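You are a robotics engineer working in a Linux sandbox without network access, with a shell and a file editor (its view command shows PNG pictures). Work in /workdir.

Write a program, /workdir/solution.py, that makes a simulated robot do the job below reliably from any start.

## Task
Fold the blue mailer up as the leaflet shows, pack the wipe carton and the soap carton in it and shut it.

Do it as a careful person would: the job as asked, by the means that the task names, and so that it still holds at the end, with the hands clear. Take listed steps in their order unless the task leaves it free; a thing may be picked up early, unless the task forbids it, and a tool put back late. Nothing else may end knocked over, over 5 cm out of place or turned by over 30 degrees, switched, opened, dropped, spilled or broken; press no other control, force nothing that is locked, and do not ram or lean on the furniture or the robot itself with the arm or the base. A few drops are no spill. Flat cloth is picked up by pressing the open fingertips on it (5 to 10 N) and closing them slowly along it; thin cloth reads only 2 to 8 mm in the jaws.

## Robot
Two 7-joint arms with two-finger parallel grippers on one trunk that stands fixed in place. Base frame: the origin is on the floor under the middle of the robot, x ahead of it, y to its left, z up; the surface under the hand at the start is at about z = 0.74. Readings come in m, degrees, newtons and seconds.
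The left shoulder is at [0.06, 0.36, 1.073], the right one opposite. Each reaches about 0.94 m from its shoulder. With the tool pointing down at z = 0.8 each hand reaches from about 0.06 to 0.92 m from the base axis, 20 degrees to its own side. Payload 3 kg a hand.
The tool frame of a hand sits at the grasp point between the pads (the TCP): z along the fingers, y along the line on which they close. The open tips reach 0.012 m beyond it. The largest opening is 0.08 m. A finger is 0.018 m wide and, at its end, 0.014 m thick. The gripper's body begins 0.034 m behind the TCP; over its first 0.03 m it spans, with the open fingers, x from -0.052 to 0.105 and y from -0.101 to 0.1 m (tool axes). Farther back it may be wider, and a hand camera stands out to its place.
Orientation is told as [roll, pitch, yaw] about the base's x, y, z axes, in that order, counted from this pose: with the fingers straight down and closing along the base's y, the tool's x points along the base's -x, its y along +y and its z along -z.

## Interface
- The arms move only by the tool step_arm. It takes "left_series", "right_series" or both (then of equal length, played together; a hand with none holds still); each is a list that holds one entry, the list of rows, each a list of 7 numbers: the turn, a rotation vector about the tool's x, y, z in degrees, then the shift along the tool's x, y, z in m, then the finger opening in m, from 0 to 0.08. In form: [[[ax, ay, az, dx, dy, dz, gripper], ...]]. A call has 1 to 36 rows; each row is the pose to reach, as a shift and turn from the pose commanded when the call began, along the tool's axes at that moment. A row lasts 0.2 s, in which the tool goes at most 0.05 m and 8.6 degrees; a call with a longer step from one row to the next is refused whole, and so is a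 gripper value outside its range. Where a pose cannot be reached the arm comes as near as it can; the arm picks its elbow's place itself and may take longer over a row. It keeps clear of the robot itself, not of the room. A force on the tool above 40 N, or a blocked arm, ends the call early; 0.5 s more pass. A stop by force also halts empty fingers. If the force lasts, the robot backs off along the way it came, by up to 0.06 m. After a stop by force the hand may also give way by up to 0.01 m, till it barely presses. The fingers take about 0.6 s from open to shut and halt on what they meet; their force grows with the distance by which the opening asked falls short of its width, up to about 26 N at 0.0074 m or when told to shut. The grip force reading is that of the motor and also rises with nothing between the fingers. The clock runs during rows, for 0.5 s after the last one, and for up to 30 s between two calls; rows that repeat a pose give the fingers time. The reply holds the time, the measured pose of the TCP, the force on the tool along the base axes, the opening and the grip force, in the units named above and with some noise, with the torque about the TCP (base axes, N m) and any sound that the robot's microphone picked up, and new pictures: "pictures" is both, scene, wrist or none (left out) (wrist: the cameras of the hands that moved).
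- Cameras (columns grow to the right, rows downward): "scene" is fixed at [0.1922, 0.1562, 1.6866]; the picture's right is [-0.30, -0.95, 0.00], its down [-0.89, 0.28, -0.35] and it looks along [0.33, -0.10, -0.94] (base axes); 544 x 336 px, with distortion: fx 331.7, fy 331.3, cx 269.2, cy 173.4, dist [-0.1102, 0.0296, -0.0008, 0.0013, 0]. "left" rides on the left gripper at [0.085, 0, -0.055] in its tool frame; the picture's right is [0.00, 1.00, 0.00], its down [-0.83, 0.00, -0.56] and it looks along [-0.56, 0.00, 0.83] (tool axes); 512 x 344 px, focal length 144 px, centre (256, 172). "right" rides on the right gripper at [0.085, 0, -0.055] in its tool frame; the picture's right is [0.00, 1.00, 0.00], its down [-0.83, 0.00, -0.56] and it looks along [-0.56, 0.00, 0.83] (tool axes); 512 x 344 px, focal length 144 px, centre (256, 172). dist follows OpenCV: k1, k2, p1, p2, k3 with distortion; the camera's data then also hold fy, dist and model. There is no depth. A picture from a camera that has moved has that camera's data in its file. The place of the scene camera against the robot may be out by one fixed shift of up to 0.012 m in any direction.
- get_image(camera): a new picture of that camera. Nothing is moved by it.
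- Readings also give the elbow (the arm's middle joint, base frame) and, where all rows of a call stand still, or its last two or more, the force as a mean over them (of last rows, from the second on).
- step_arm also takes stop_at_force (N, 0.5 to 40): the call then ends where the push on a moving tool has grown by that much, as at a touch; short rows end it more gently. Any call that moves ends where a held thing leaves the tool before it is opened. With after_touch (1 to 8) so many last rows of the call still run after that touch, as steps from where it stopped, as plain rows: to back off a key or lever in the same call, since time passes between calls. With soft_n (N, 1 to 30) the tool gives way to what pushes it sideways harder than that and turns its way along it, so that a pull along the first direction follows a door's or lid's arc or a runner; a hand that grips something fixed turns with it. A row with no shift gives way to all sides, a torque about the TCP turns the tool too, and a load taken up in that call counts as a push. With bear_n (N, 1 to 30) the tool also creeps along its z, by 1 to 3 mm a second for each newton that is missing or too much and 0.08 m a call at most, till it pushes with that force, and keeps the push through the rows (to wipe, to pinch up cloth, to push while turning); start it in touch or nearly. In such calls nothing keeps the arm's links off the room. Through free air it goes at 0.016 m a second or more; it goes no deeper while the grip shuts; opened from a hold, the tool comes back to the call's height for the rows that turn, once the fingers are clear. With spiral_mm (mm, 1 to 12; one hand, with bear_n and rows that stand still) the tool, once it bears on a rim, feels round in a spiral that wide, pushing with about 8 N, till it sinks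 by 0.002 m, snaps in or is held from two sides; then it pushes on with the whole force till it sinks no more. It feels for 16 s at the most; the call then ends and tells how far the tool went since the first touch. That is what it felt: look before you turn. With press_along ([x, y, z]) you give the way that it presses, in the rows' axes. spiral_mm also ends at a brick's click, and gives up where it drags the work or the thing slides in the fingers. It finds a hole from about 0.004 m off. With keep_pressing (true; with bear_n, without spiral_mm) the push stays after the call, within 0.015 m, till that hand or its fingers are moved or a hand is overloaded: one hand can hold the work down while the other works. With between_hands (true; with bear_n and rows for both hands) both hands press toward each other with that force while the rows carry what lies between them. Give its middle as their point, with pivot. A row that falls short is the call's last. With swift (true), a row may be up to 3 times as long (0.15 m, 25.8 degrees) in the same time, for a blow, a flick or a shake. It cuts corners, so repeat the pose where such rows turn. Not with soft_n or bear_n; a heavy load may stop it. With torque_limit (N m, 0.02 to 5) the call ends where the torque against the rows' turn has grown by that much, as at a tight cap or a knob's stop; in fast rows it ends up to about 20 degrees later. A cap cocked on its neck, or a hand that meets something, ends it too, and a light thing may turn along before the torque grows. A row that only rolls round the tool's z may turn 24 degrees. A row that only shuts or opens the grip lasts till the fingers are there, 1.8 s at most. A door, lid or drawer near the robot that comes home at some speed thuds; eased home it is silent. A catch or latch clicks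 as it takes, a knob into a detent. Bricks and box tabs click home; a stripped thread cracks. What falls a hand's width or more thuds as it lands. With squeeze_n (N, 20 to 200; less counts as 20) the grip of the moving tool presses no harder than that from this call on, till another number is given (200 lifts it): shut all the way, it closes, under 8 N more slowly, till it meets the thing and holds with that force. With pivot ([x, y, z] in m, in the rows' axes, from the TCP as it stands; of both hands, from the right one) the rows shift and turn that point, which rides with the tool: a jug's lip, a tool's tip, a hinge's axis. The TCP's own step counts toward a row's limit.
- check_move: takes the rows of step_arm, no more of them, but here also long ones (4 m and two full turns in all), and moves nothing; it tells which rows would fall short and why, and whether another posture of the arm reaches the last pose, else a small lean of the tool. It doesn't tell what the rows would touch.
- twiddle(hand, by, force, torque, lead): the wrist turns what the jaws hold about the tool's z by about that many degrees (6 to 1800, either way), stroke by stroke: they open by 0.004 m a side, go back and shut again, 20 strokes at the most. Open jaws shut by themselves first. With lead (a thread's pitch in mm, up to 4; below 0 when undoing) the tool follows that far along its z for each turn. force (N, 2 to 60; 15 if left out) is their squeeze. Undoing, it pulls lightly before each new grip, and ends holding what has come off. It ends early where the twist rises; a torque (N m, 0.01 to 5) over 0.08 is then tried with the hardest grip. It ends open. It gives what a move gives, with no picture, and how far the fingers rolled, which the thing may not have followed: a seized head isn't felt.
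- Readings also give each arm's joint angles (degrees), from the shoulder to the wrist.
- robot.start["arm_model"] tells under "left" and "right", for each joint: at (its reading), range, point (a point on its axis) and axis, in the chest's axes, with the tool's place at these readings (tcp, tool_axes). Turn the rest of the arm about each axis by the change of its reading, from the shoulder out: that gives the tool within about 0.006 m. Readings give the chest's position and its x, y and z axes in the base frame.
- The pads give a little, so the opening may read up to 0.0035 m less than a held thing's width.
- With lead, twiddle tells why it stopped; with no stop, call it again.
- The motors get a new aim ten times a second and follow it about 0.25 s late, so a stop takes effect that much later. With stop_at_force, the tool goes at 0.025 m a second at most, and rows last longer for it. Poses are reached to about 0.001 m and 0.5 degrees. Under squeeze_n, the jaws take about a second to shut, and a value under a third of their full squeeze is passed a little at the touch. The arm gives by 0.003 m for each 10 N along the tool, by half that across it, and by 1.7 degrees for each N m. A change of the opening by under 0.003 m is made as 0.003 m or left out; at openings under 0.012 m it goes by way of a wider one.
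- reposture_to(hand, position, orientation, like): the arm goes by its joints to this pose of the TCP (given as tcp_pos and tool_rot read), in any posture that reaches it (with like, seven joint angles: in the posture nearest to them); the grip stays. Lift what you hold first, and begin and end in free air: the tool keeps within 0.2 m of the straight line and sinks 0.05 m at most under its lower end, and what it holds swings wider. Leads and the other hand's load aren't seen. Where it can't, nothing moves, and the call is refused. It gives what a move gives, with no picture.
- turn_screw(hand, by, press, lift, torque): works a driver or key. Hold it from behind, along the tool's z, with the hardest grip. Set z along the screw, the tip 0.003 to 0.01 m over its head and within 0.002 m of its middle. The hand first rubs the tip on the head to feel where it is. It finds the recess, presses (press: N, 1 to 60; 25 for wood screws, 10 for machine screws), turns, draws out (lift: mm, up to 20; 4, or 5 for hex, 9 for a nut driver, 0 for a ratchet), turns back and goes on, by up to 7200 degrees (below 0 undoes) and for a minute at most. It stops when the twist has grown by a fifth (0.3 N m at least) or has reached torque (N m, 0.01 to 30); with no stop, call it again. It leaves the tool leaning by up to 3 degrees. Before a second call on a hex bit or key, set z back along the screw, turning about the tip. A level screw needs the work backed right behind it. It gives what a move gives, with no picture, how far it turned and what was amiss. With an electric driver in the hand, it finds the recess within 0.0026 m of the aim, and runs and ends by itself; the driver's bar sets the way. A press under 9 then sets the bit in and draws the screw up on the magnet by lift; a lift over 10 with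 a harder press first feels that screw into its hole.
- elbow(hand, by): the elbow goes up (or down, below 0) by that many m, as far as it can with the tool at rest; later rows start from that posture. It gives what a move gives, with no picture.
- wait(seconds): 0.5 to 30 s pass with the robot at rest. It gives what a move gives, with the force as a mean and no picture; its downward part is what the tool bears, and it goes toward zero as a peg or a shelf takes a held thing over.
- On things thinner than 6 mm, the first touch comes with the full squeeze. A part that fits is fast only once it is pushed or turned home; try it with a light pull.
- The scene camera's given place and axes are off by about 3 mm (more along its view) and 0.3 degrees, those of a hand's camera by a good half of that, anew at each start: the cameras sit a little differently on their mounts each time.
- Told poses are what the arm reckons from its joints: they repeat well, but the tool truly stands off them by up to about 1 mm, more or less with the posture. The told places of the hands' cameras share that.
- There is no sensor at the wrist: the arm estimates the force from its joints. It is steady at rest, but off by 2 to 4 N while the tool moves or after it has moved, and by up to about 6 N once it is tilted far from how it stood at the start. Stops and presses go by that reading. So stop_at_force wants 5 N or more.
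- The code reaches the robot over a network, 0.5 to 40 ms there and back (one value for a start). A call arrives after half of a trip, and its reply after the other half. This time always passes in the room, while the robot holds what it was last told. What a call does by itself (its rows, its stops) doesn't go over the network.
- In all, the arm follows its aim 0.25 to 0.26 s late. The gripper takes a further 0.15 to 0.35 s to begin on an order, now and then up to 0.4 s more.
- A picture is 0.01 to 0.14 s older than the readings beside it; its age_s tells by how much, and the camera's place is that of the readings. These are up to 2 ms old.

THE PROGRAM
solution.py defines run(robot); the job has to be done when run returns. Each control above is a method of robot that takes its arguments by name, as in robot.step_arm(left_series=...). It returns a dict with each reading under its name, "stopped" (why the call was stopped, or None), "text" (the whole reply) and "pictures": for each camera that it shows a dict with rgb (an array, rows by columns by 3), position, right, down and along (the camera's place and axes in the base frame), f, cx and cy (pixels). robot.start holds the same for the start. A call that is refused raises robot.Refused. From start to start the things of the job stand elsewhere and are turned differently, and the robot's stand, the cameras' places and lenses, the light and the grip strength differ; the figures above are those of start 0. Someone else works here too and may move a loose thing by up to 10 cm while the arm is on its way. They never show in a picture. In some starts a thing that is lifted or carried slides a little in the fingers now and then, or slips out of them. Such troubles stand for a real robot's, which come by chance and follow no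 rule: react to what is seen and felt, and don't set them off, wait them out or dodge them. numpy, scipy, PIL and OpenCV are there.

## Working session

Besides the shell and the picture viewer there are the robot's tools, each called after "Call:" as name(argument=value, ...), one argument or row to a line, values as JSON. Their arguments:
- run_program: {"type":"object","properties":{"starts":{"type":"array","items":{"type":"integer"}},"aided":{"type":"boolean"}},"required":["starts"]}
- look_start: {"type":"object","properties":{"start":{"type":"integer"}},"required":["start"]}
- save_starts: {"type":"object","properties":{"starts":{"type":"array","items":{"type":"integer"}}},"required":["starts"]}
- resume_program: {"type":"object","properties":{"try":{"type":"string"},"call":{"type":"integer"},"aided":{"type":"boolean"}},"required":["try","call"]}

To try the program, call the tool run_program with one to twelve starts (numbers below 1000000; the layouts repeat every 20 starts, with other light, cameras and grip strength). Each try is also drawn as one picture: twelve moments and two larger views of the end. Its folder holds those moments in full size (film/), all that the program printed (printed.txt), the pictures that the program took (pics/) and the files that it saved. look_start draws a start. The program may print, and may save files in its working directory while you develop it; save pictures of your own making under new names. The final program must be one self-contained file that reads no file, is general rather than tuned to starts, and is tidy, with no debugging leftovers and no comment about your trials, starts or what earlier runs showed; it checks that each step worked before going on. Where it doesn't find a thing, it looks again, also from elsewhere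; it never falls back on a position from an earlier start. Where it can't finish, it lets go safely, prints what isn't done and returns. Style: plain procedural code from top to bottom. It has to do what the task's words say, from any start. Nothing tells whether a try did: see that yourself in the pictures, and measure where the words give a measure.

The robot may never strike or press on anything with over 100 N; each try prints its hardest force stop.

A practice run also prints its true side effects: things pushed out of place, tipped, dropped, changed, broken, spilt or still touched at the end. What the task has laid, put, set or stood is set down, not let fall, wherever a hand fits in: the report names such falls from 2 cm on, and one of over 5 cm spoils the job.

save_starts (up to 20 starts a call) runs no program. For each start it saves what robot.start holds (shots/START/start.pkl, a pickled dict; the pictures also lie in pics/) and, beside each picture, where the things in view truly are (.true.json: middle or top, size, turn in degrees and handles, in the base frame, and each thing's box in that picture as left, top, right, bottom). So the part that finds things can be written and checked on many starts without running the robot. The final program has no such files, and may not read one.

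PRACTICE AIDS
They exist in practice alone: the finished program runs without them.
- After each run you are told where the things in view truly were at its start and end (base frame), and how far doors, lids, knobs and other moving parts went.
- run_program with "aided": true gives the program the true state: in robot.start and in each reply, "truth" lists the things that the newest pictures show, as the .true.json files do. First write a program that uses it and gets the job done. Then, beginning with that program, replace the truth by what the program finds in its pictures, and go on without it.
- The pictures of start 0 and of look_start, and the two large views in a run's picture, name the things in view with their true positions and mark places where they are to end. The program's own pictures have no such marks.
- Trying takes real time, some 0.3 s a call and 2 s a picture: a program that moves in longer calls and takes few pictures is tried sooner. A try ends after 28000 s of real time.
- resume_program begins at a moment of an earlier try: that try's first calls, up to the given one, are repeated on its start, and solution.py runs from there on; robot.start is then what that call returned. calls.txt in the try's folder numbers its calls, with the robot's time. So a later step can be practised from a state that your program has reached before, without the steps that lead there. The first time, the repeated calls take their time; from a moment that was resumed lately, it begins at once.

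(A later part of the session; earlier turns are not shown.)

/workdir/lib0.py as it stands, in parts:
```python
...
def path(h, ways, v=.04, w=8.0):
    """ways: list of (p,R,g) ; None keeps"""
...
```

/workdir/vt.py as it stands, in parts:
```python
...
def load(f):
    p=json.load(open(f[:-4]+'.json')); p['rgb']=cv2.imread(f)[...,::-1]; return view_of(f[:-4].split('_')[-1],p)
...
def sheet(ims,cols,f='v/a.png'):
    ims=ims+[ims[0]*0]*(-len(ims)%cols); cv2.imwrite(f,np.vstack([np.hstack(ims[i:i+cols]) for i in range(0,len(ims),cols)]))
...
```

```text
truly, at the end (base frame, m): blue mailer right wall top middle [0.426, -0.1, 0.805], turned to 88.1 degrees (shut 90.0, open 0.0); blue mailer left wall top middle [0.426, 0.1, 0.805], turned to 88.5 degrees (shut 90.0, open 0.0); blue mailer right outer wall middle [0.426, -0.103, 0.773], turned to 89.6 degrees (shut 90.0, open 0.0); blue mailer left outer wall middle [0.426, 0.104, 0.773], turned to 89.6 degrees (shut 90.0, open 0.0); blue mailer right inner wall middle [0.426, -0.096, 0.774], turned to 91.3 degrees (shut 90.0, open 0.0); blue mailer left inner wall middle [0.426, 0.097, 0.774], turned to 90.8 degrees (shut 90.0, open 0.0); blue mailer lid middle [0.426, 0.0, 0.802], turned to 90.8 degrees (shut 90.0, open 0.0); blue mailer front wall middle [0.361, 0.0, 0.773], turned to 89.2 degrees (shut 90.0, open 0.0); yellow t-shirt middle [0.571, 0.45, 0.772], its own corners (two of the hem, then the upper outer ends) [[0.492, 0.445, 0.741], [0.564, 0.454, 0.741], [0.62, 0.351, 0.741], [0.516, 0.526, 0.741]], the middle of its top edge [0.655, 0.427, 0.745], 20% lying open; blue mailer back wall middle [0.489, 0.0, 0.773], turned to 91.2 degrees (shut 90.0, open 0.0)
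truly, parts that move: blue mailer right inner wall turns from 90 (shut) to 0 (open) degrees: 0 at the start, 0 to 106.7 on the way, 91.3 at the end; blue mailer right wall top turns from 90 (shut) to 0 (open) degrees: 0 at the start, -0.4 to 90.2 on the way, 88.1 at the end; blue mailer right back ear turns from 90 (shut) to 0 (open) degrees: 0 at the start, -1.2 to 143.3 on the way, 89.6 at the end; blue mailer right outer wall turns from 90 (shut) to 0 (open) degrees: 0 at the start, 0 to 89.9 on the way, 89.6 at the end; blue mailer left inner wall turns from 90 (shut) to 0 (open) degrees: 0 at the start, 0 to 110 on the way, 90.8 at the end; blue mailer left wall top turns from 90 (shut) to 0 (open) degrees: 0 at the start, -0.3 to 98.3 on the way, 88.5 at the end; blue mailer left back ear turns from 90 (shut) to 0 (open) degrees: 0 at the start, -3 to 143.5 on the way, 89.6 at the end; blue mailer left outer wall turns from 90 (shut) to 0 (open) degrees: 0 at the start, 0 to 90 on the way, 89.6 at the end
The mailer is folded, packed and shut.

start 406: the program ran to its end; ended at 793 s after 381 calls; force stops 0; side effects: none; picture: runs/078_start406/film.png
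truly, at the start (base frame, m): blue mailer middle [0.433, 0.148, 0.741], turned -119.0 degrees; wipe carton middle [0.678, 0.304, 0.749], turned -16.0 degrees; blue mailer inside top [0.436, 0.146, 0.743], turned -119.0 degrees; soap carton middle [0.684, -0.187, 0.749], turned 9.0 degrees; blue mailer right lid wing middle [0.543, -0.046, 0.741], turned to 0.0 degrees (shut 90.0, open 0.0); blue mailer right back ear middle [0.452, -0.01, 0.741], turned to 0.0 degrees (shut 90.0, open 0.0); blue mailer left inner wall middle [0.533, 0.326, 0.741], turned to 0.0 degrees (shut 90.0, open 0.0); blue mailer left wall top middle [0.516, 0.296, 0.741], turned to 0.0 degrees (shut 90.0, open 0.0); blue mailer left outer wall middle [0.499, 0.266, 0.741], turned to 0.0 degrees (shut 90.0, open 0.0); blue mailer left front ear middle [0.414, 0.307, 0.741], turned to -0.0 degrees (shut 90.0, open 0.0); yellow t-shirt middle [0.571, 0.5, 0.772], its own corners (two of the hem, then the upper outer ends) [[0.492, 0.495, 0.741], [0.564, 0.504, 0.741], [0.62, 0.401, 0.741], [0.516, 0.576, 0.741]], the middle of its top edge [0.655, 0.477, 0.745], 20% lying open; blue mailer right wall top middle [0.35, 0.0, 0.741], turned to 0.0 degrees (shut 90.0, open 0.0); blue mailer right inner wall middle [0.333, -0.03, 0.741], turned to 0.0 degrees (shut 90.0, open 0.0); blue mailer right outer wall middle [0.367, 0.031, 0.741], turned to 0.0 degrees (shut 90.0, open 0.0); blue mailer left back ear middle [0.578, 0.214, 0.741], turned to 0.0 degrees (shut 90.0, open 0.0); blue mailer lid middle [0.598, 0.056, 0.741], turned to -0.0 degrees (shut 90.0, open 0.0)
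truly, at the end (base frame, m): blue mailer right wall top middle [0.427, -0.101, 0.805], turned to 89.5 degrees (shut 90.0, open 0.0); blue mailer left wall top middle [0.426, 0.099, 0.805], turned to 90.0 degrees (shut 90.0, open 0.0); blue mailer right outer wall middle [0.427, -0.104, 0.773], turned to 89.6 degrees (shut 90.0, open 0.0); blue mailer left outer wall middle [0.426, 0.103, 0.773], turned to 89.6 degrees (shut 90.0, open 0.0); blue mailer right inner wall middle [0.427, -0.097, 0.774], turned to 89.8 degrees (shut 90.0, open 0.0); blue mailer left lid wing middle [0.426, 0.091, 0.779], turned to 89.8 degrees (shut 90.0, open 0.0); blue mailer left inner wall middle [0.426, 0.096, 0.773], turned to 89.4 degrees (shut 90.0, open 0.0); blue mailer lid middle [0.427, -0.001, 0.802], turned to 90.9 degrees (shut 90.0, open 0.0); blue mailer front wall middle [0.362, -0.001, 0.773], turned to 89.2 degrees (shut 90.0, open 0.0); blue mailer back wall middle [0.49, 0.0, 0.773], turned to 91.2 degrees (shut 90.0, open 0.0); yellow t-shirt middle [0.571, 0.5, 0.772], its own corners (two of the hem, then the upper outer ends) [[0.492, 0.495, 0.741], [0.564, 0.504, 0.741], [0.62, 0.401, 0.741], [0.516, 0.576, 0.741]], the middle of its top edge [0.655, 0.477, 0.745], 20% lying open
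truly, parts that move: blue mailer right lid wing turns from 90 (shut) to 0 (open) degrees: 0 at the start, 0 to 155.6 on the way, 90.3 at the end; blue mailer right back ear turns from 90 (shut) to 0 (open) degrees: 0 at the start, -3 to 143.7 on the way, 89.6 at the end; blue mailer left inner wall turns from 90 (shut) to 0 (open) degrees: 0 at the start, 0 to 109.5 on the way, 89.4 at the end; blue mailer left wall top turns from 90 (shut) to 0 (open) degrees: 0 at the start, -0.3 to 98.5 on the way, 90 at the end; blue mailer left outer wall turns from 90 (shut) to 0 (open) degrees: 0 at the start, 0 to 90 on the way, 89.6 at the end; blue mailer left front ear turns from 90 (shut) to 0 (open) degrees: -0 at the start, -12.8 to 144.1 on the way, 89.6 at the end; blue mailer right wall top turns from 90 (shut) to 0 (open) degrees: 0 at the start, -0.4 to 97.7 on the way, 89.5 at the end; blue mailer right inner wall turns from 90 (shut) to 0 (open) degrees: 0 at the start, 0 to 111.1 on the way, 89.8 at the end
The mailer is folded, packed and shut.

start 407: the program ran to its end; ended at 759 s after 347 calls; force stops 0; side effects: none; picture: runs/078_start407/film.png
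truly, at the start (base frame, m): blue mailer middle [0.411, 0.022, 0.741], turned -90.0 degrees; wipe carton middle [0.592, 0.223, 0.749], turned -19.0 degrees; blue mailer inside top [0.415, 0.022, 0.743], turned -90.0 degrees; soap carton middle [0.639, -0.241, 0.749], turned 6.0 degrees; mailer leaflet middle [0.832, -0.052, 0.873], turned -91.0 degrees; blue mailer right lid wing middle [0.602, -0.093, 0.741], turned to 0.0 degrees (shut 90.0, open 0.0); yellow t-shirt middle [0.521, 0.4, 0.772], its own corners (two of the hem, then the upper outer ends) [[0.442, 0.395, 0.741], [0.514, 0.404, 0.741], [0.57, 0.301, 0.741], [0.466, 0.476, 0.741]], the middle of its top edge [0.605, 0.377, 0.745], 20% lying open; blue mailer right back ear middle [0.505, -0.106, 0.741], turned to 0.0 degrees (shut 90.0, open 0.0); blue mailer tuck flap middle [0.691, 0.022, 0.741], turned to -0.0 degrees (shut 90.0, open 0.0); blue mailer lid middle [0.601, 0.022, 0.741], turned to 0.0 degrees (shut 90.0, open 0.0); blue mailer left back ear middle [0.505, 0.151, 0.741], turned to 0.0 degrees (shut 90.0, open 0.0); blue mailer left lid wing middle [0.602, 0.138, 0.741], turned to 0.0 degrees (shut 90.0, open 0.0); blue mailer left inner wall middle [0.411, 0.226, 0.741], turned to 0.0 degrees (shut 90.0, open 0.0); blue mailer right inner wall middle [0.411, -0.182, 0.741], turned to 0.0 degrees (shut 90.0, open 0.0); blue mailer right wall top middle [0.411, -0.148, 0.741], turned to 0.0 degrees (shut 90.0, open 0.0); blue mailer left wall top middle [0.411, 0.192, 0.741], turned to 0.0 degrees (shut 90.0, open 0.0)
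truly, at the end (base frame, m): blue mailer right wall top middle [0.441, -0.118, 0.805], turned to 90.1 degrees (shut 90.0, open 0.0); blue mailer left wall top middle [0.44, 0.082, 0.805], turned to 90.4 degrees (shut 90.0, open 0.0); blue mailer right outer wall middle [0.441, -0.121, 0.773], turned to 89.6 degrees (shut 90.0, open 0.0); blue mailer left outer wall middle [0.44, 0.086, 0.773], turned to 89.6 degrees (shut 90.0, open 0.0); blue mailer right inner wall middle [0.441, -0.114, 0.773], turned to 89.2 degrees (shut 90.0, open 0.0); blue mailer left inner wall middle [0.44, 0.078, 0.773], turned to 88.9 degrees (shut 90.0, open 0.0); blue mailer left lid wing middle [0.44, 0.074, 0.779], turned to 91.4 degrees (shut 90.0, open 0.0); yellow t-shirt middle [0.521, 0.4, 0.772], its own corners (two of the hem, then the upper outer ends) [[0.442, 0.395, 0.741], [0.514, 0.404, 0.741], [0.57, 0.301, 0.741], [0.466, 0.476, 0.741]], the middle of its top edge [0.605, 0.377, 0.745], 20% lying open; blue mailer lid middle [0.441, -0.018, 0.802], turned to 90.9 degrees (shut 90.0, open 0.0); blue mailer front wall middle [0.376, -0.018, 0.773], turned to 89.3 degrees (shut 90.0, open 0.0); blue mailer back wall middle [0.504, -0.018, 0.773], turned to 91.1 degrees (shut 90.0, open 0.0)
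truly, parts that move: blue mailer right lid wing turns from 90 (shut) to 0 (open) degrees: 0 at the start, 0 to 157.7 on the way, 91.8 at the end; blue mailer right back ear turns from 90 (shut) to 0 (open) degrees: 0 at the start, -1.2 to 143.7 on the way, 89.5 at the end; blue mailer tuck flap turns from 90 (shut) to 0 (open) degrees: -0 at the start, -0.5 to 154 on the way, 89.9 at the end; blue mailer lid turns from 90 (shut) to 0 (open) degrees: 0 at the start, -8.2 to 90.9 on the way, 90.9 at the end; blue mailer left back ear turns from 90 (shut) to 0 (open) degrees: 0 at the start, -3 to 143.7 on the way, 89.6 at the end; blue mailer left lid wing turns from 90 (shut) to 0 (open) degrees: 0 at the start, 0 to 157 on the way, 91.4 at the end; blue mailer left inner wall turns from 90 (shut) to 0 (open) degrees: 0 at the start, 0 to 99.4 on the way, 88.9 at the end; blue mailer right inner wall turns from 90 (shut) to 0 (open) degrees: 0 at the start, 0 to 110.9 on the way, 89.2 at the end
The mailer is folded, packed and shut.

start 408: the program ran to its end; ended at 762 s after 352 calls; force stops 0; side effects: none; picture: runs/078_start408/film.png
truly, at the start (base frame, m): blue mailer middle [0.384, -0.018, 0.741], turned -110.0 degrees; wipe carton middle [0.623, 0.216, 0.749], turned 16.0 degrees; blue mailer inside top [0.387, -0.019, 0.743], turned -110.0 degrees; soap carton middle [0.57, -0.274, 0.749], turned 134.0 degrees; blue mailer left inner wall middle [0.453, 0.174, 0.741], turned to 0.0 degrees (shut 90.0, open 0.0); blue mailer left wall top middle [0.442, 0.142, 0.741], turned to 0.0 degrees (shut 90.0, open 0.0); blue mailer left back ear middle [0.516, 0.071, 0.741], turned to 0.0 degrees (shut 90.0, open 0.0); blue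 mailer left outer wall middle [0.43, 0.109, 0.741], turned to 0.0 degrees (shut 90.0, open 0.0); blue mailer left lid wing middle [0.602, 0.026, 0.741], turned to 0.0 degrees (shut 90.0, open 0.0); blue mailer left front ear middle [0.339, 0.135, 0.741], turned to -0.0 degrees (shut 90.0, open 0.0); blue mailer back wall middle [0.473, -0.05, 0.741], turned to 0.0 degrees (shut 90.0, open 0.0); blue mailer right lid wing middle [0.523, -0.192, 0.741], turned to 0.0 degrees (shut 90.0, open 0.0); blue mailer right back ear middle [0.428, -0.171, 0.741], turned to 0.0 degrees (shut 90.0, open 0.0); yellow t-shirt middle [0.521, 0.4, 0.772], its own corners (two of the hem, then the upper outer ends) [[0.442, 0.395, 0.741], [0.514, 0.404, 0.741], [0.57, 0.301, 0.741], [0.466, 0.476, 0.741]], the middle of its top edge [0.605, 0.377, 0.745], 20% lying open; blue mailer lid middle [0.562, -0.083, 0.741], turned to 0.0 degrees (shut 90.0, open 0.0); blue mailer right inner wall middle [0.314, -0.21, 0.741], turned to 0.0 degrees (shut 90.0, open 0.0)
truly, at the end (base frame, m): blue mailer left wall top middle [0.434, 0.101, 0.805], turned to 89.1 degrees (shut 90.0, open 0.0); blue mailer right wall top middle [0.431, -0.1, 0.805], turned to 88.5 degrees (shut 90.0, open 0.0); blue mailer left outer wall middle [0.434, 0.104, 0.773], turned to 89.6 degrees (shut 90.0, open 0.0); blue mailer right outer wall middle [0.431, -0.103, 0.773], turned to 89.6 degrees (shut 90.0, open 0.0); blue mailer left inner wall middle [0.434, 0.097, 0.774], turned to 90.3 degrees (shut 90.0, open 0.0); blue mailer right lid wing middle [0.431, -0.092, 0.779], turned to 89.1 degrees (shut 90.0, open 0.0); blue mailer right inner wall middle [0.431, -0.096, 0.774], turned to 90.9 degrees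 (shut 90.0, open 0.0); yellow t-shirt middle [0.521, 0.4, 0.772], its own corners (two of the hem, then the upper outer ends) [[0.442, 0.395, 0.741], [0.514, 0.404, 0.741], [0.57, 0.301, 0.741], [0.466, 0.476, 0.741]], the middle of its top edge [0.605, 0.377, 0.745], 20% lying open; blue mailer lid middle [0.432, 0.0, 0.802], turned to 90.9 degrees (shut 90.0, open 0.0); blue mailer front wall middle [0.368, 0.001, 0.773], turned to 89.2 degrees (shut 90.0, open 0.0); blue mailer back wall middle [0.495, -0.001, 0.773], turned to 91.2 degrees (shut 90.0, open 0.0)
truly, parts that move: blue mailer left inner wall turns from 90 (shut) to 0 (open) degrees: 0 at the start, 0 to 108.4 on the way, 90.3 at the end; blue mailer left wall top turns from 90 (shut) to 0 (open) degrees: 0 at the start, -0.3 to 98.4 on the way, 89.1 at the end; blue mailer left back ear turns from 90 (shut) to 0 (open) degrees: 0 at the start, -3.1 to 143 on the way, 89.6 at the end; blue mailer left outer wall turns from 90 (shut) to 0 (open) degrees: 0 at the start, 0 to 90.3 on the way, 89.6 at the end; blue mailer left lid wing turns from 90 (shut) to 0 (open) degrees: 0 at the start, 0 to 154 on the way, 89.5 at the end; blue mailer left front ear turns from 90 (shut) to 0 (open) degrees: -0 at the start, -14.5 to 145.8 on the way, 89.6 at the end; blue mailer back wall turns from 90 (shut) to 0 (open) degrees: 0 at the start, 0 to 136.7 on the way, 91.2 at the end; blue mailer right lid wing turns from 90 (shut) to 0 (open) degrees: 0 at the start, 0 to 152.4 on the way, 89.1 at the end
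The mailer is folded, packed and shut.

start 409: the program ran to its end; ended at 842 s after 413 calls; force stops 0; side effects: none; picture: runs/078_start409/film.png
truly, at the start (base frame, m): blue mailer middle [0.39, 0.02, 0.741], turned -96.0 degrees; wipe carton middle [0.553, 0.263, 0.749], turned 18.0 degrees; blue mailer inside top [0.394, 0.019, 0.743], turned -96.0 degrees; soap carton middle [0.586, -0.223, 0.749], turned 156.0 degrees; blue mailer left inner wall middle [0.413, 0.222, 0.741], turned to 0.0 degrees (shut 90.0, open 0.0); yellow t-shirt middle [0.521, 0.45, 0.772], its own corners (two of the hem, then the upper outer ends) [[0.442, 0.445, 0.741], [0.514, 0.454, 0.741], [0.57, 0.351, 0.741], [0.466, 0.526, 0.741]], the middle of its top edge [0.605, 0.427, 0.745], 20% lying open; blue mailer left wall top middle [0.409, 0.188, 0.741], turned to 0.0 degrees (shut 90.0, open 0.0); blue mailer left back ear middle [0.498, 0.137, 0.741], turned to 0.0 degrees (shut 90.0, open 0.0); blue mailer left outer wall middle [0.405, 0.154, 0.741], turned to 0.0 degrees (shut 90.0, open 0.0); blue mailer right lid wing middle [0.566, -0.117, 0.741], turned to 0.0 degrees (shut 90.0, open 0.0); blue mailer right back ear middle [0.469, -0.119, 0.741], turned to 0.0 degrees (shut 90.0, open 0.0); blue mailer left lid wing middle [0.592, 0.113, 0.741], turned to 0.0 degrees (shut 90.0, open 0.0); blue mailer left front ear middle [0.311, 0.158, 0.741], turned to -0.0 degrees (shut 90.0, open 0.0); blue mailer lid middle [0.578, -0.002, 0.741], turned to -0.0 degrees (shut 90.0, open 0.0); blue mailer tuck flap middle [0.668, -0.012, 0.741], turned to -0.0 degrees (shut 90.0, open 0.0); blue mailer right inner wall middle [0.367, -0.183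, 0.741], turned to 0.0 degrees (shut 90.0, open 0.0)
truly, at the end (base frame, m): blue mailer right wall top middle [0.425, -0.101, 0.805], turned to 88.4 degrees (shut 90.0, open 0.0); blue mailer left wall top middle [0.425, 0.1, 0.805], turned to 89.5 degrees (shut 90.0, open 0.0); blue mailer right outer wall middle [0.425, -0.104, 0.773], turned to 89.6 degrees (shut 90.0, open 0.0); blue mailer left outer wall middle [0.425, 0.103, 0.773], turned to 89.6 degrees (shut 90.0, open 0.0); blue mailer right inner wall middle [0.425, -0.097, 0.774], turned to 90.9 degrees (shut 90.0, open 0.0); blue mailer right lid wing middle [0.425, -0.092, 0.779], turned to 90.4 degrees (shut 90.0, open 0.0); blue mailer left lid wing middle [0.424, 0.092, 0.779], turned to 89.7 degrees (shut 90.0, open 0.0); blue mailer left inner wall middle [0.425, 0.096, 0.774], turned to 89.8 degrees (shut 90.0, open 0.0); yellow t-shirt middle [0.521, 0.45, 0.772], its own corners (two of the hem, then the upper outer ends) [[0.442, 0.445, 0.741], [0.514, 0.454, 0.741], [0.57, 0.351, 0.741], [0.466, 0.526, 0.741]], the middle of its top edge [0.605, 0.427, 0.745], 20% lying open; blue mailer lid middle [0.425, -0.001, 0.802], turned to 90.7 degrees (shut 90.0, open 0.0); blue mailer front wall middle [0.361, -0.001, 0.773], turned to 89.2 degrees (shut 90.0, open 0.0); blue mailer back wall middle [0.488, 0.0, 0.773], turned to 91.2 degrees (shut 90.0, open 0.0)
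truly, parts that move: blue mailer left inner wall turns from 90 (shut) to 0 (open) degrees: 0 at the start, 0 to 101.8 on the way, 89.8 at the end; blue mailer left wall top turns from 90 (shut) to 0 (open) degrees: 0 at the start, -0.3 to 98.4 on the way, 89.5 at the end; blue mailer left back ear turns from 90 (shut) to 0 (open) degrees: 0 at the start, -3 to 143.5 on the way, 89.6 at the end; blue mailer left outer wall turns from 90 (shut) to 0 (open) degrees: 0 at the start, 0 to 89.7 on the way, 89.6 at the end; blue mailer right lid wing turns from 90 (shut) to 0 (open) degrees: 0 at the start, 0 to 155.3 on the way, 90.4 at the end; blue mailer right back ear turns from 90 (shut) to 0 (open) degrees: 0 at the start, -1.2 to 144 on the way, 89.6 at the end; blue mailer left lid wing turns from 90 (shut) to 0 (open) degrees: 0 at the start, 0 to 154.9 on the way, 89.7 at the end; blue mailer left front ear turns from 90 (shut) to 0 (open) degrees: -0 at the start, -16.4 to 142.7 on the way, 89.6 at the end
Trying to pack the wipe carton: the mailer has moved
The mailer is folded, packed and shut.
```

View /workdir/runs/078_start409/film.png

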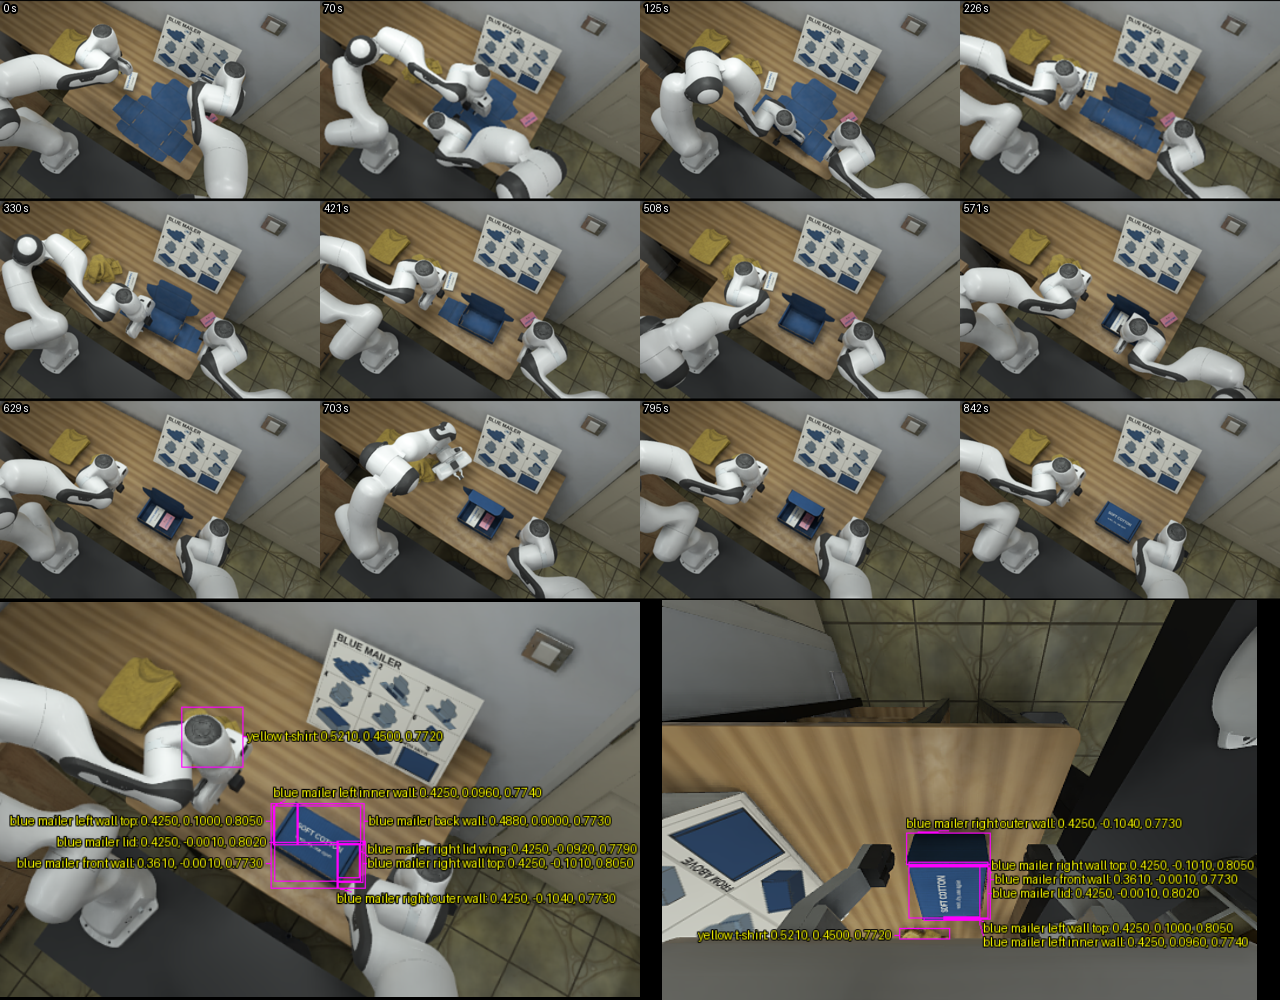

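```bash
cd /workdir; ls runs/078_start409 runs/078_start409/film; ls runs/078_start409/pics | tail -30; grep -n -i -E "stop|thud|heard" runs/078_start405/calls.txt | head; tail -5 runs/078_start405/calls.txt | cut -c1-400
```

```text
runs/078_start409:
calls.txt
film
film.png
pics
printed.txt
solution.py

runs/078_start409/film:
00_0s.png
01_70s.png
02_125s.png
03_226s.png
04_330s.png
05_421s.png
06_508s.png
07_571s.png
08_629s.png
09_703s.png
10_795s.png
11_842s.png
400_left.json
400_left.png
401_right.json
401_right.png
402_scene.json
402_scene.png
410_left.json
410_left.png
411_scene.json
411_scene.png
420_left.json
420_left.png
421_right.json
421_right.png
422_scene.json
422_scene.png
424_right.json
424_right.png
425_scene.json
425_scene.png
440_left.json
440_left.png
441_right.json
441_right.png
442_scene.json
442_scene.png
444_left.json
444_left.png
445_right.json
445_right.png
366 757.5 s get_image
367 757.6 s get_image
368 763.7 s step_arm
369 763.7 s get_image
370 763.7 s get_image
```

```bash
cd /workdir && cat > sheet.py <<'EOF'
import sys, glob, json, numpy as np, cv2
runs = sorted(glob.glob('runs/' + sys.argv[1]))
tiles = []
def crop(path):
    im = cv2.imread(path); cam = json.load(open(path[:-4] + '.json'))
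    cam = cam.get('camera', cam) if isinstance(cam.get('camera'), dict) else cam
    hsv = im.astype(float)
    m = (hsv[..., 0] > 1.4 * hsv[..., 2] + 5)
    m = cv2.morphologyEx(np.uint8(m), cv2.MORPH_OPEN, np.ones((3, 3), np.uint8))
    ys, xs = np.nonzero(m); cx, cy = int(np.median(xs)), int(np.median(ys))
    im = cv2.copyMakeBorder(im, 80, 80, 80, 80, cv2.BORDER_CONSTANT)
    return cv2.resize(im[cy + 80 - 60:cy + 80 + 60, cx + 80 - 70:cx + 80 + 70], None, fx=2.2, fy=2.2, interpolation=cv2.INTER_CUBIC)
for r in runs:
    sc = sorted(glob.glob(r + '/pics/*_scene.png'))
    col = [crop(sc[-9]), crop(sc[-1])]
    col = np.vstack(col)
    cv2.putText(col, r[-3:], (5, 20), cv2.FONT_HERSHEY_SIMPLEX, 0.7, (0, 255, 255), 2)
    tiles.append(col)
while len(tiles) % 5: tiles.append(np.zeros_like(tiles[0]))
cv2.imwrite('v/sheet.png', np.vstack([np.hstack(tiles[k:k + 5]) for k in range(0, len(tiles), 5)]))
EOF
python3 sheet.py '078*' && cat runs/078*/printed.txt
```

```text
The mailer is folded, packed and shut.
The mailer is folded, packed and shut.
The mailer is folded, packed and shut.
The mailer is folded, packed and shut.
The mailer is folded, packed and shut.
The mailer is folded, packed and shut.
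The mailer is folded, packed and shut.
The mailer is folded, packed and shut.
The mailer is folded, packed and shut.
Trying to pack the wipe carton: the mailer has moved
The mailer is folded, packed and shut.
```

View /workdir/v/sheet.png

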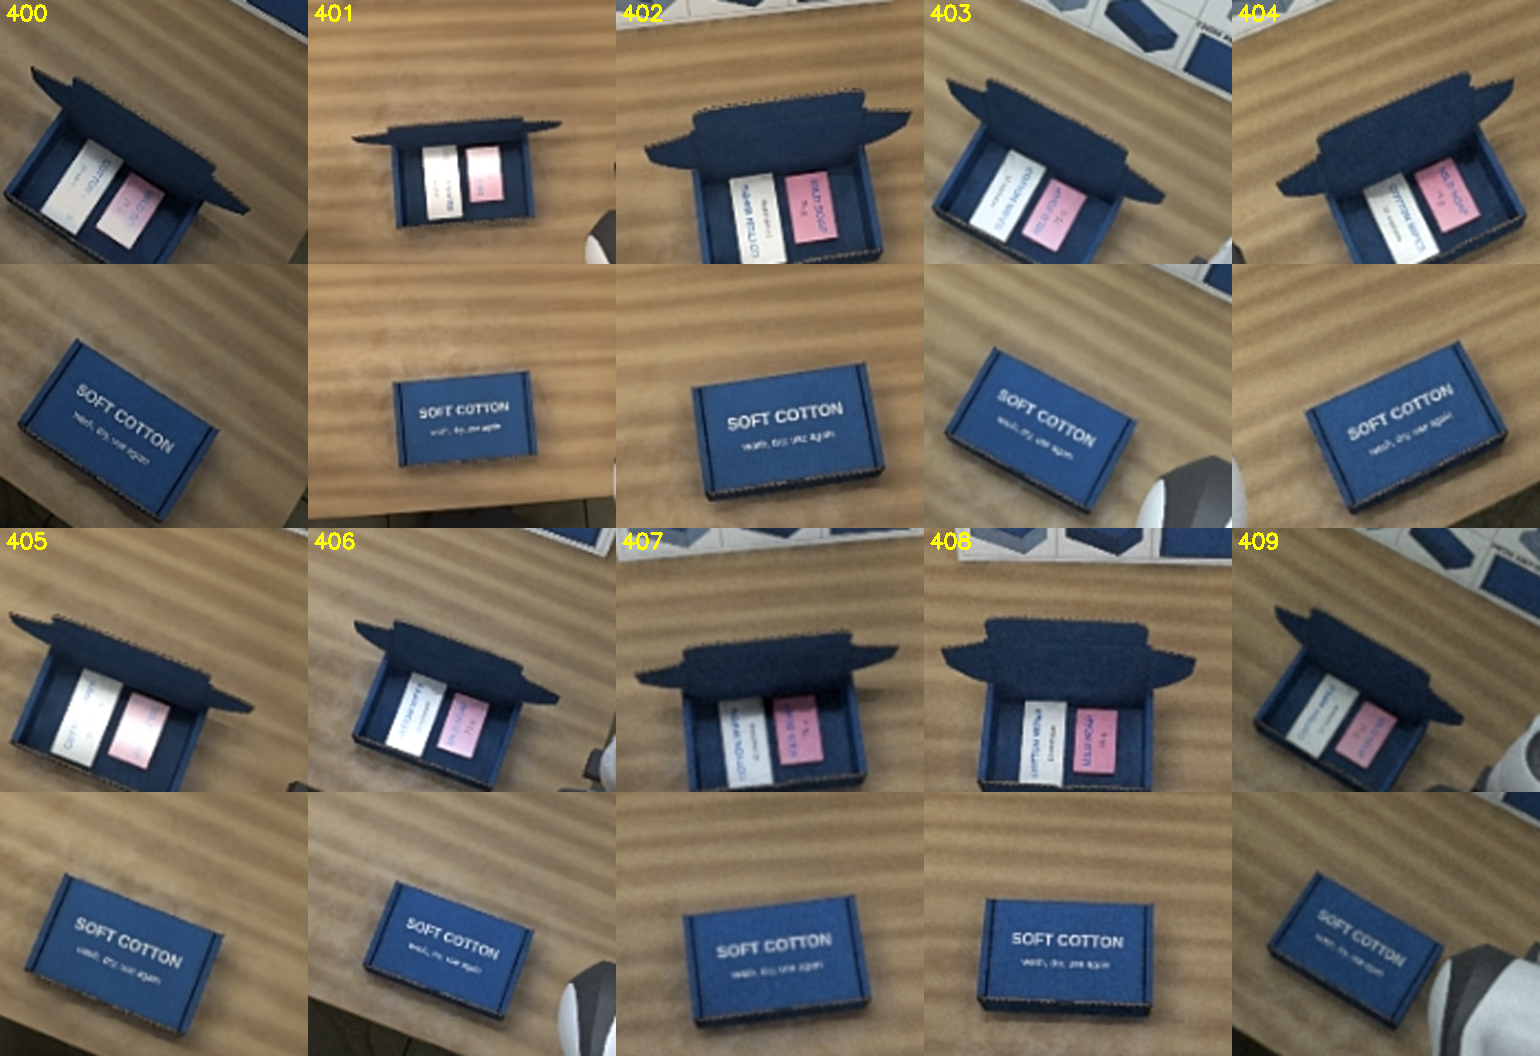

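Call:
run_program(
  starts=[410,411,412,413,414,415,416,417,418,419],
)

```text
start 410: the program ran to its end; ended at 822 s after 391 calls; force stops 0; side effects: none; picture: runs/079_start410/film.png
truly, at the start (base frame, m): blue mailer middle [0.424, -0.037, 0.741], turned -87.0 degrees; wipe carton middle [0.615, 0.174, 0.749], turned -20.0 degrees; blue mailer inside top [0.428, -0.036, 0.743], turned -87.0 degrees; soap carton middle [0.552, -0.275, 0.749], turned 7.0 degrees; blue mailer left lid wing middle [0.609, 0.088, 0.741], turned to 0.0 degrees (shut 90.0, open 0.0); blue mailer left back ear middle [0.512, 0.097, 0.741], turned to 0.0 degrees (shut 90.0, open 0.0); blue mailer right inner wall middle [0.435, -0.241, 0.741], turned to 0.0 degrees (shut 90.0, open 0.0); blue mailer lid middle [0.614, -0.027, 0.741], turned to 0.0 degrees (shut 90.0, open 0.0); blue mailer right back ear middle [0.525, -0.16, 0.741], turned to 0.0 degrees (shut 90.0, open 0.0); blue mailer left wall top middle [0.416, 0.133, 0.741], turned to 0.0 degrees (shut 90.0, open 0.0); blue mailer left outer wall middle [0.417, 0.098, 0.741], turned to 0.0 degrees (shut 90.0, open 0.0); blue mailer back wall middle [0.52, -0.032, 0.741], turned to -0.0 degrees (shut 90.0, open 0.0); blue mailer left inner wall middle [0.414, 0.167, 0.741], turned to 0.0 degrees (shut 90.0, open 0.0); blue mailer right wall top middle [0.433, -0.206, 0.741], turned to 0.0 degrees (shut 90.0, open 0.0); blue mailer right lid wing middle [0.621, -0.142, 0.741], turned to 0.0 degrees (shut 90.0, open 0.0); blue mailer tuck flap middle [0.704, -0.022, 0.741], turned to -0.0 degrees (shut 90.0, open 0.0)
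truly, at the end (base frame, m): blue mailer left wall top middle [0.439, 0.107, 0.805], turned to 89.5 degrees (shut 90.0, open 0.0); blue mailer right wall top middle [0.436, -0.093, 0.805], turned to 89.1 degrees (shut 90.0, open 0.0); blue mailer left outer wall middle [0.439, 0.11, 0.773], turned to 89.6 degrees (shut 90.0, open 0.0); blue mailer right outer wall middle [0.436, -0.097, 0.773], turned to 89.6 degrees (shut 90.0, open 0.0); blue mailer right lid wing middle [0.435, -0.085, 0.78], turned to 91.0 degrees (shut 90.0, open 0.0); blue mailer left inner wall middle [0.439, 0.103, 0.774], turned to 89.8 degrees (shut 90.0, open 0.0); yellow t-shirt middle [0.521, 0.4, 0.772], its own corners (two of the hem, then the upper outer ends) [[0.442, 0.395, 0.741], [0.514, 0.404, 0.741], [0.57, 0.301, 0.741], [0.466, 0.476, 0.741]], the middle of its top edge [0.605, 0.377, 0.745], 20% lying open; blue mailer lid middle [0.438, 0.007, 0.803], turned to 90.2 degrees (shut 90.0, open 0.0); blue mailer front wall middle [0.373, 0.008, 0.773], turned to 89.4 degrees (shut 90.0, open 0.0); blue mailer back wall middle [0.501, 0.006, 0.773], turned to 91.0 degrees (shut 90.0, open 0.0); folded yellow t-shirt middle [0.548, 0.661, 0.771], turned -89.0 degrees
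truly, parts that move: blue mailer left lid wing turns from 90 (shut) to 0 (open) degrees: 0 at the start, 0 to 155.4 on the way, 90.5 at the end; blue mailer left back ear turns from 90 (shut) to 0 (open) degrees: 0 at the start, -3 to 143.5 on the way, 89.6 at the end; blue mailer right inner wall turns from 90 (shut) to 0 (open) degrees: 0 at the start, 0 to 107 on the way, 90.2 at the end; blue mailer lid turns from 90 (shut) to 0 (open) degrees: 0 at the start, -3.7 to 91.1 on the way, 90.2 at the end; blue mailer right back ear turns from 90 (shut) to 0 (open) degrees: 0 at the start, -1.2 to 143.4 on the way, 89.6 at the end; blue mailer left wall top turns from 90 (shut) to 0 (open) degrees: 0 at the start, -0.2 to 98.4 on the way, 89.5 at the end; blue mailer left outer wall turns from 90 (shut) to 0 (open) degrees: 0 at the start, 0 to 90.4 on the way, 89.6 at the end; blue mailer back wall turns from 90 (shut) to 0 (open) degrees: -0 at the start, -0 to 136.6 on the way, 91 at the end
The mailer is folded, packed and shut.

start 411: the program ran to its end; ended at 746 s after 348 calls; force stops 0; side effects: none; picture: runs/079_start411/film.png
truly, at the start (base frame, m): blue mailer middle [0.474, 0.008, 0.741], turned -95.0 degrees; wipe carton middle [0.648, 0.214, 0.749], turned -17.0 degrees; blue mailer inside top [0.478, 0.007, 0.743], turned -95.0 degrees; soap carton middle [0.648, -0.253, 0.749], turned 167.0 degrees; blue mailer right lid wing middle [0.653, -0.126, 0.741], turned to 0.0 degrees (shut 90.0, open 0.0); blue mailer right back ear middle [0.556, -0.129, 0.741], turned to 0.0 degrees (shut 90.0, open 0.0); blue mailer left back ear middle [0.58, 0.127, 0.741], turned to 0.0 degrees (shut 90.0, open 0.0); blue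 mailer right inner wall middle [0.455, -0.196, 0.741], turned to 0.0 degrees (shut 90.0, open 0.0); blue mailer right wall top middle [0.458, -0.161, 0.741], turned to 0.0 degrees (shut 90.0, open 0.0); blue mailer left lid wing middle [0.675, 0.104, 0.741], turned to 0.0 degrees (shut 90.0, open 0.0); blue mailer left inner wall middle [0.494, 0.211, 0.741], turned to 0.0 degrees (shut 90.0, open 0.0); blue mailer right outer wall middle [0.461, -0.127, 0.741], turned to 0.0 degrees (shut 90.0, open 0.0); blue mailer left wall top middle [0.491, 0.177, 0.741], turned to 0.0 degrees (shut 90.0, open 0.0); yellow t-shirt middle [0.571, 0.4, 0.772], its own corners (two of the hem, then the upper outer ends) [[0.492, 0.395, 0.741], [0.564, 0.404, 0.741], [0.62, 0.301, 0.741], [0.516, 0.476, 0.741]], the middle of its top edge [0.655, 0.377, 0.745], 20% lying open; blue mailer left outer wall middle [0.487, 0.142, 0.741], turned to 0.0 degrees (shut 90.0, open 0.0); mailer leaflet middle [0.881, -0.06, 0.873], turned -93.0 degrees
truly, at the end (base frame, m): blue mailer left wall top middle [0.429, 0.104, 0.805], turned to 89.8 degrees (shut 90.0, open 0.0); blue mailer right wall top middle [0.428, -0.097, 0.805], turned to 88.0 degrees (shut 90.0, open 0.0); blue mailer left outer wall middle [0.429, 0.107, 0.773], turned to 89.6 degrees (shut 90.0, open 0.0); blue mailer right outer wall middle [0.428, -0.1, 0.773], turned to 89.6 degrees (shut 90.0, open 0.0); blue mailer left inner wall middle [0.429, 0.1, 0.774], turned to 89.6 degrees (shut 90.0, open 0.0); blue mailer right inner wall middle [0.428, -0.093, 0.774], turned to 91.3 degrees (shut 90.0, open 0.0); yellow t-shirt middle [0.571, 0.4, 0.772], its own corners (two of the hem, then the upper outer ends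) [[0.492, 0.395, 0.741], [0.564, 0.404, 0.741], [0.62, 0.301, 0.741], [0.516, 0.476, 0.741]], the middle of its top edge [0.655, 0.377, 0.745], 20% lying open; blue mailer lid middle [0.429, 0.004, 0.802], turned to 90.9 degrees (shut 90.0, open 0.0); blue mailer front wall middle [0.364, 0.004, 0.773], turned to 89.2 degrees (shut 90.0, open 0.0); blue mailer back wall middle [0.492, 0.003, 0.773], turned to 91.2 degrees (shut 90.0, open 0.0)
truly, parts that move: blue mailer right lid wing turns from 90 (shut) to 0 (open) degrees: 0 at the start, 0 to 155.6 on the way, 90.4 at the end; blue mailer right back ear turns from 90 (shut) to 0 (open) degrees: 0 at the start, -1.2 to 144 on the way, 89.6 at the end; blue mailer left back ear turns from 90 (shut) to 0 (open) degrees: 0 at the start, -3.3 to 144.4 on the way, 89.6 at the end; blue mailer right inner wall turns from 90 (shut) to 0 (open) degrees: 0 at the start, 0 to 111.2 on the way, 91.3 at the end; blue mailer right wall top turns from 90 (shut) to 0 (open) degrees: 0 at the start, -0.3 to 91.3 on the way, 88 at the end; blue mailer left lid wing turns from 90 (shut) to 0 (open) degrees: 0 at the start, 0 to 156 on the way, 90.4 at the end; blue mailer left inner wall turns from 90 (shut) to 0 (open) degrees: 0 at the start, 0 to 104.4 on the way, 89.6 at the end; blue mailer right outer wall turns from 90 (shut) to 0 (open) degrees: 0 at the start, 0 to 90 on the way, 89.6 at the end
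The mailer is folded, packed and shut.

start 412: the program ran to its end; ended at 796 s after 381 calls; force stops 0; side effects: none; picture: runs/079_start412/film.png
truly, at the start (base frame, m): blue mailer middle [0.441, 0.17, 0.741], turned -128.0 degrees; wipe carton middle [0.703, 0.28, 0.749], turned 122.0 degrees; blue mailer inside top [0.444, 0.167, 0.743], turned -128.0 degrees; soap carton middle [0.67, -0.184, 0.749], turned 168.0 degrees; blue mailer left front ear middle [0.446, 0.329, 0.741], turned to -0.0 degrees (shut 90.0, open 0.0); blue mailer front wall middle [0.366, 0.228, 0.741], turned to 0.0 degrees (shut 90.0, open 0.0); blue mailer left outer wall middle [0.524, 0.276, 0.741], turned to 0.0 degrees (shut 90.0, open 0.0); blue mailer left wall top middle [0.545, 0.303, 0.741], turned to 0.0 degrees (shut 90.0, open 0.0); blue mailer left inner wall middle [0.567, 0.33, 0.741], turned to 0.0 degrees (shut 90.0, open 0.0); yellow t-shirt middle [0.571, 0.499, 0.772], its own corners (two of the hem, then the upper outer ends) [[0.492, 0.495, 0.741], [0.564, 0.503, 0.741], [0.62, 0.401, 0.741], [0.516, 0.576, 0.741]], the middle of its top edge [0.655, 0.477, 0.745], 20% lying open; blue mailer right lid wing middle [0.519, -0.039, 0.741], turned to 0.0 degrees (shut 90.0, open 0.0); blue mailer tuck flap middle [0.661, -0.003, 0.741], turned to -0.0 degrees (shut 90.0, open 0.0); blue mailer left back ear middle [0.594, 0.213, 0.741], turned to 0.0 degrees (shut 90.0, open 0.0); blue mailer right front ear middle [0.287, 0.127, 0.741], turned to -0.0 degrees (shut 90.0, open 0.0); blue mailer lid middle [0.59, 0.053, 0.741], turned to -0.0 degrees (shut 90.0, open 0.0); blue mailer back wall middle [0.516, 0.111, 0.741], turned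 to -0.0 degrees (shut 90.0, open 0.0)
truly, at the end (base frame, m): blue mailer right wall top middle [0.425, -0.099, 0.805], turned to 88.4 degrees (shut 90.0, open 0.0); blue mailer left wall top middle [0.426, 0.101, 0.805], turned to 89.2 degrees (shut 90.0, open 0.0); blue mailer right outer wall middle [0.425, -0.102, 0.773], turned to 89.6 degrees (shut 90.0, open 0.0); blue mailer left outer wall middle [0.426, 0.105, 0.773], turned to 89.6 degrees (shut 90.0, open 0.0); blue mailer right inner wall middle [0.425, -0.095, 0.774], turned to 90.9 degrees (shut 90.0, open 0.0); blue mailer left inner wall middle [0.426, 0.098, 0.774], turned to 90.1 degrees (shut 90.0, open 0.0); blue mailer lid middle [0.425, 0.001, 0.802], turned to 90.9 degrees (shut 90.0, open 0.0); blue mailer front wall middle [0.361, 0.001, 0.773], turned to 89.2 degrees (shut 90.0, open 0.0); blue mailer back wall middle [0.489, 0.001, 0.773], turned to 91.2 degrees (shut 90.0, open 0.0); yellow t-shirt middle [0.571, 0.499, 0.772], its own corners (two of the hem, then the upper outer ends) [[0.492, 0.495, 0.741], [0.564, 0.503, 0.741], [0.62, 0.401, 0.741], [0.516, 0.576, 0.741]], the middle of its top edge [0.655, 0.477, 0.745], 20% lying open
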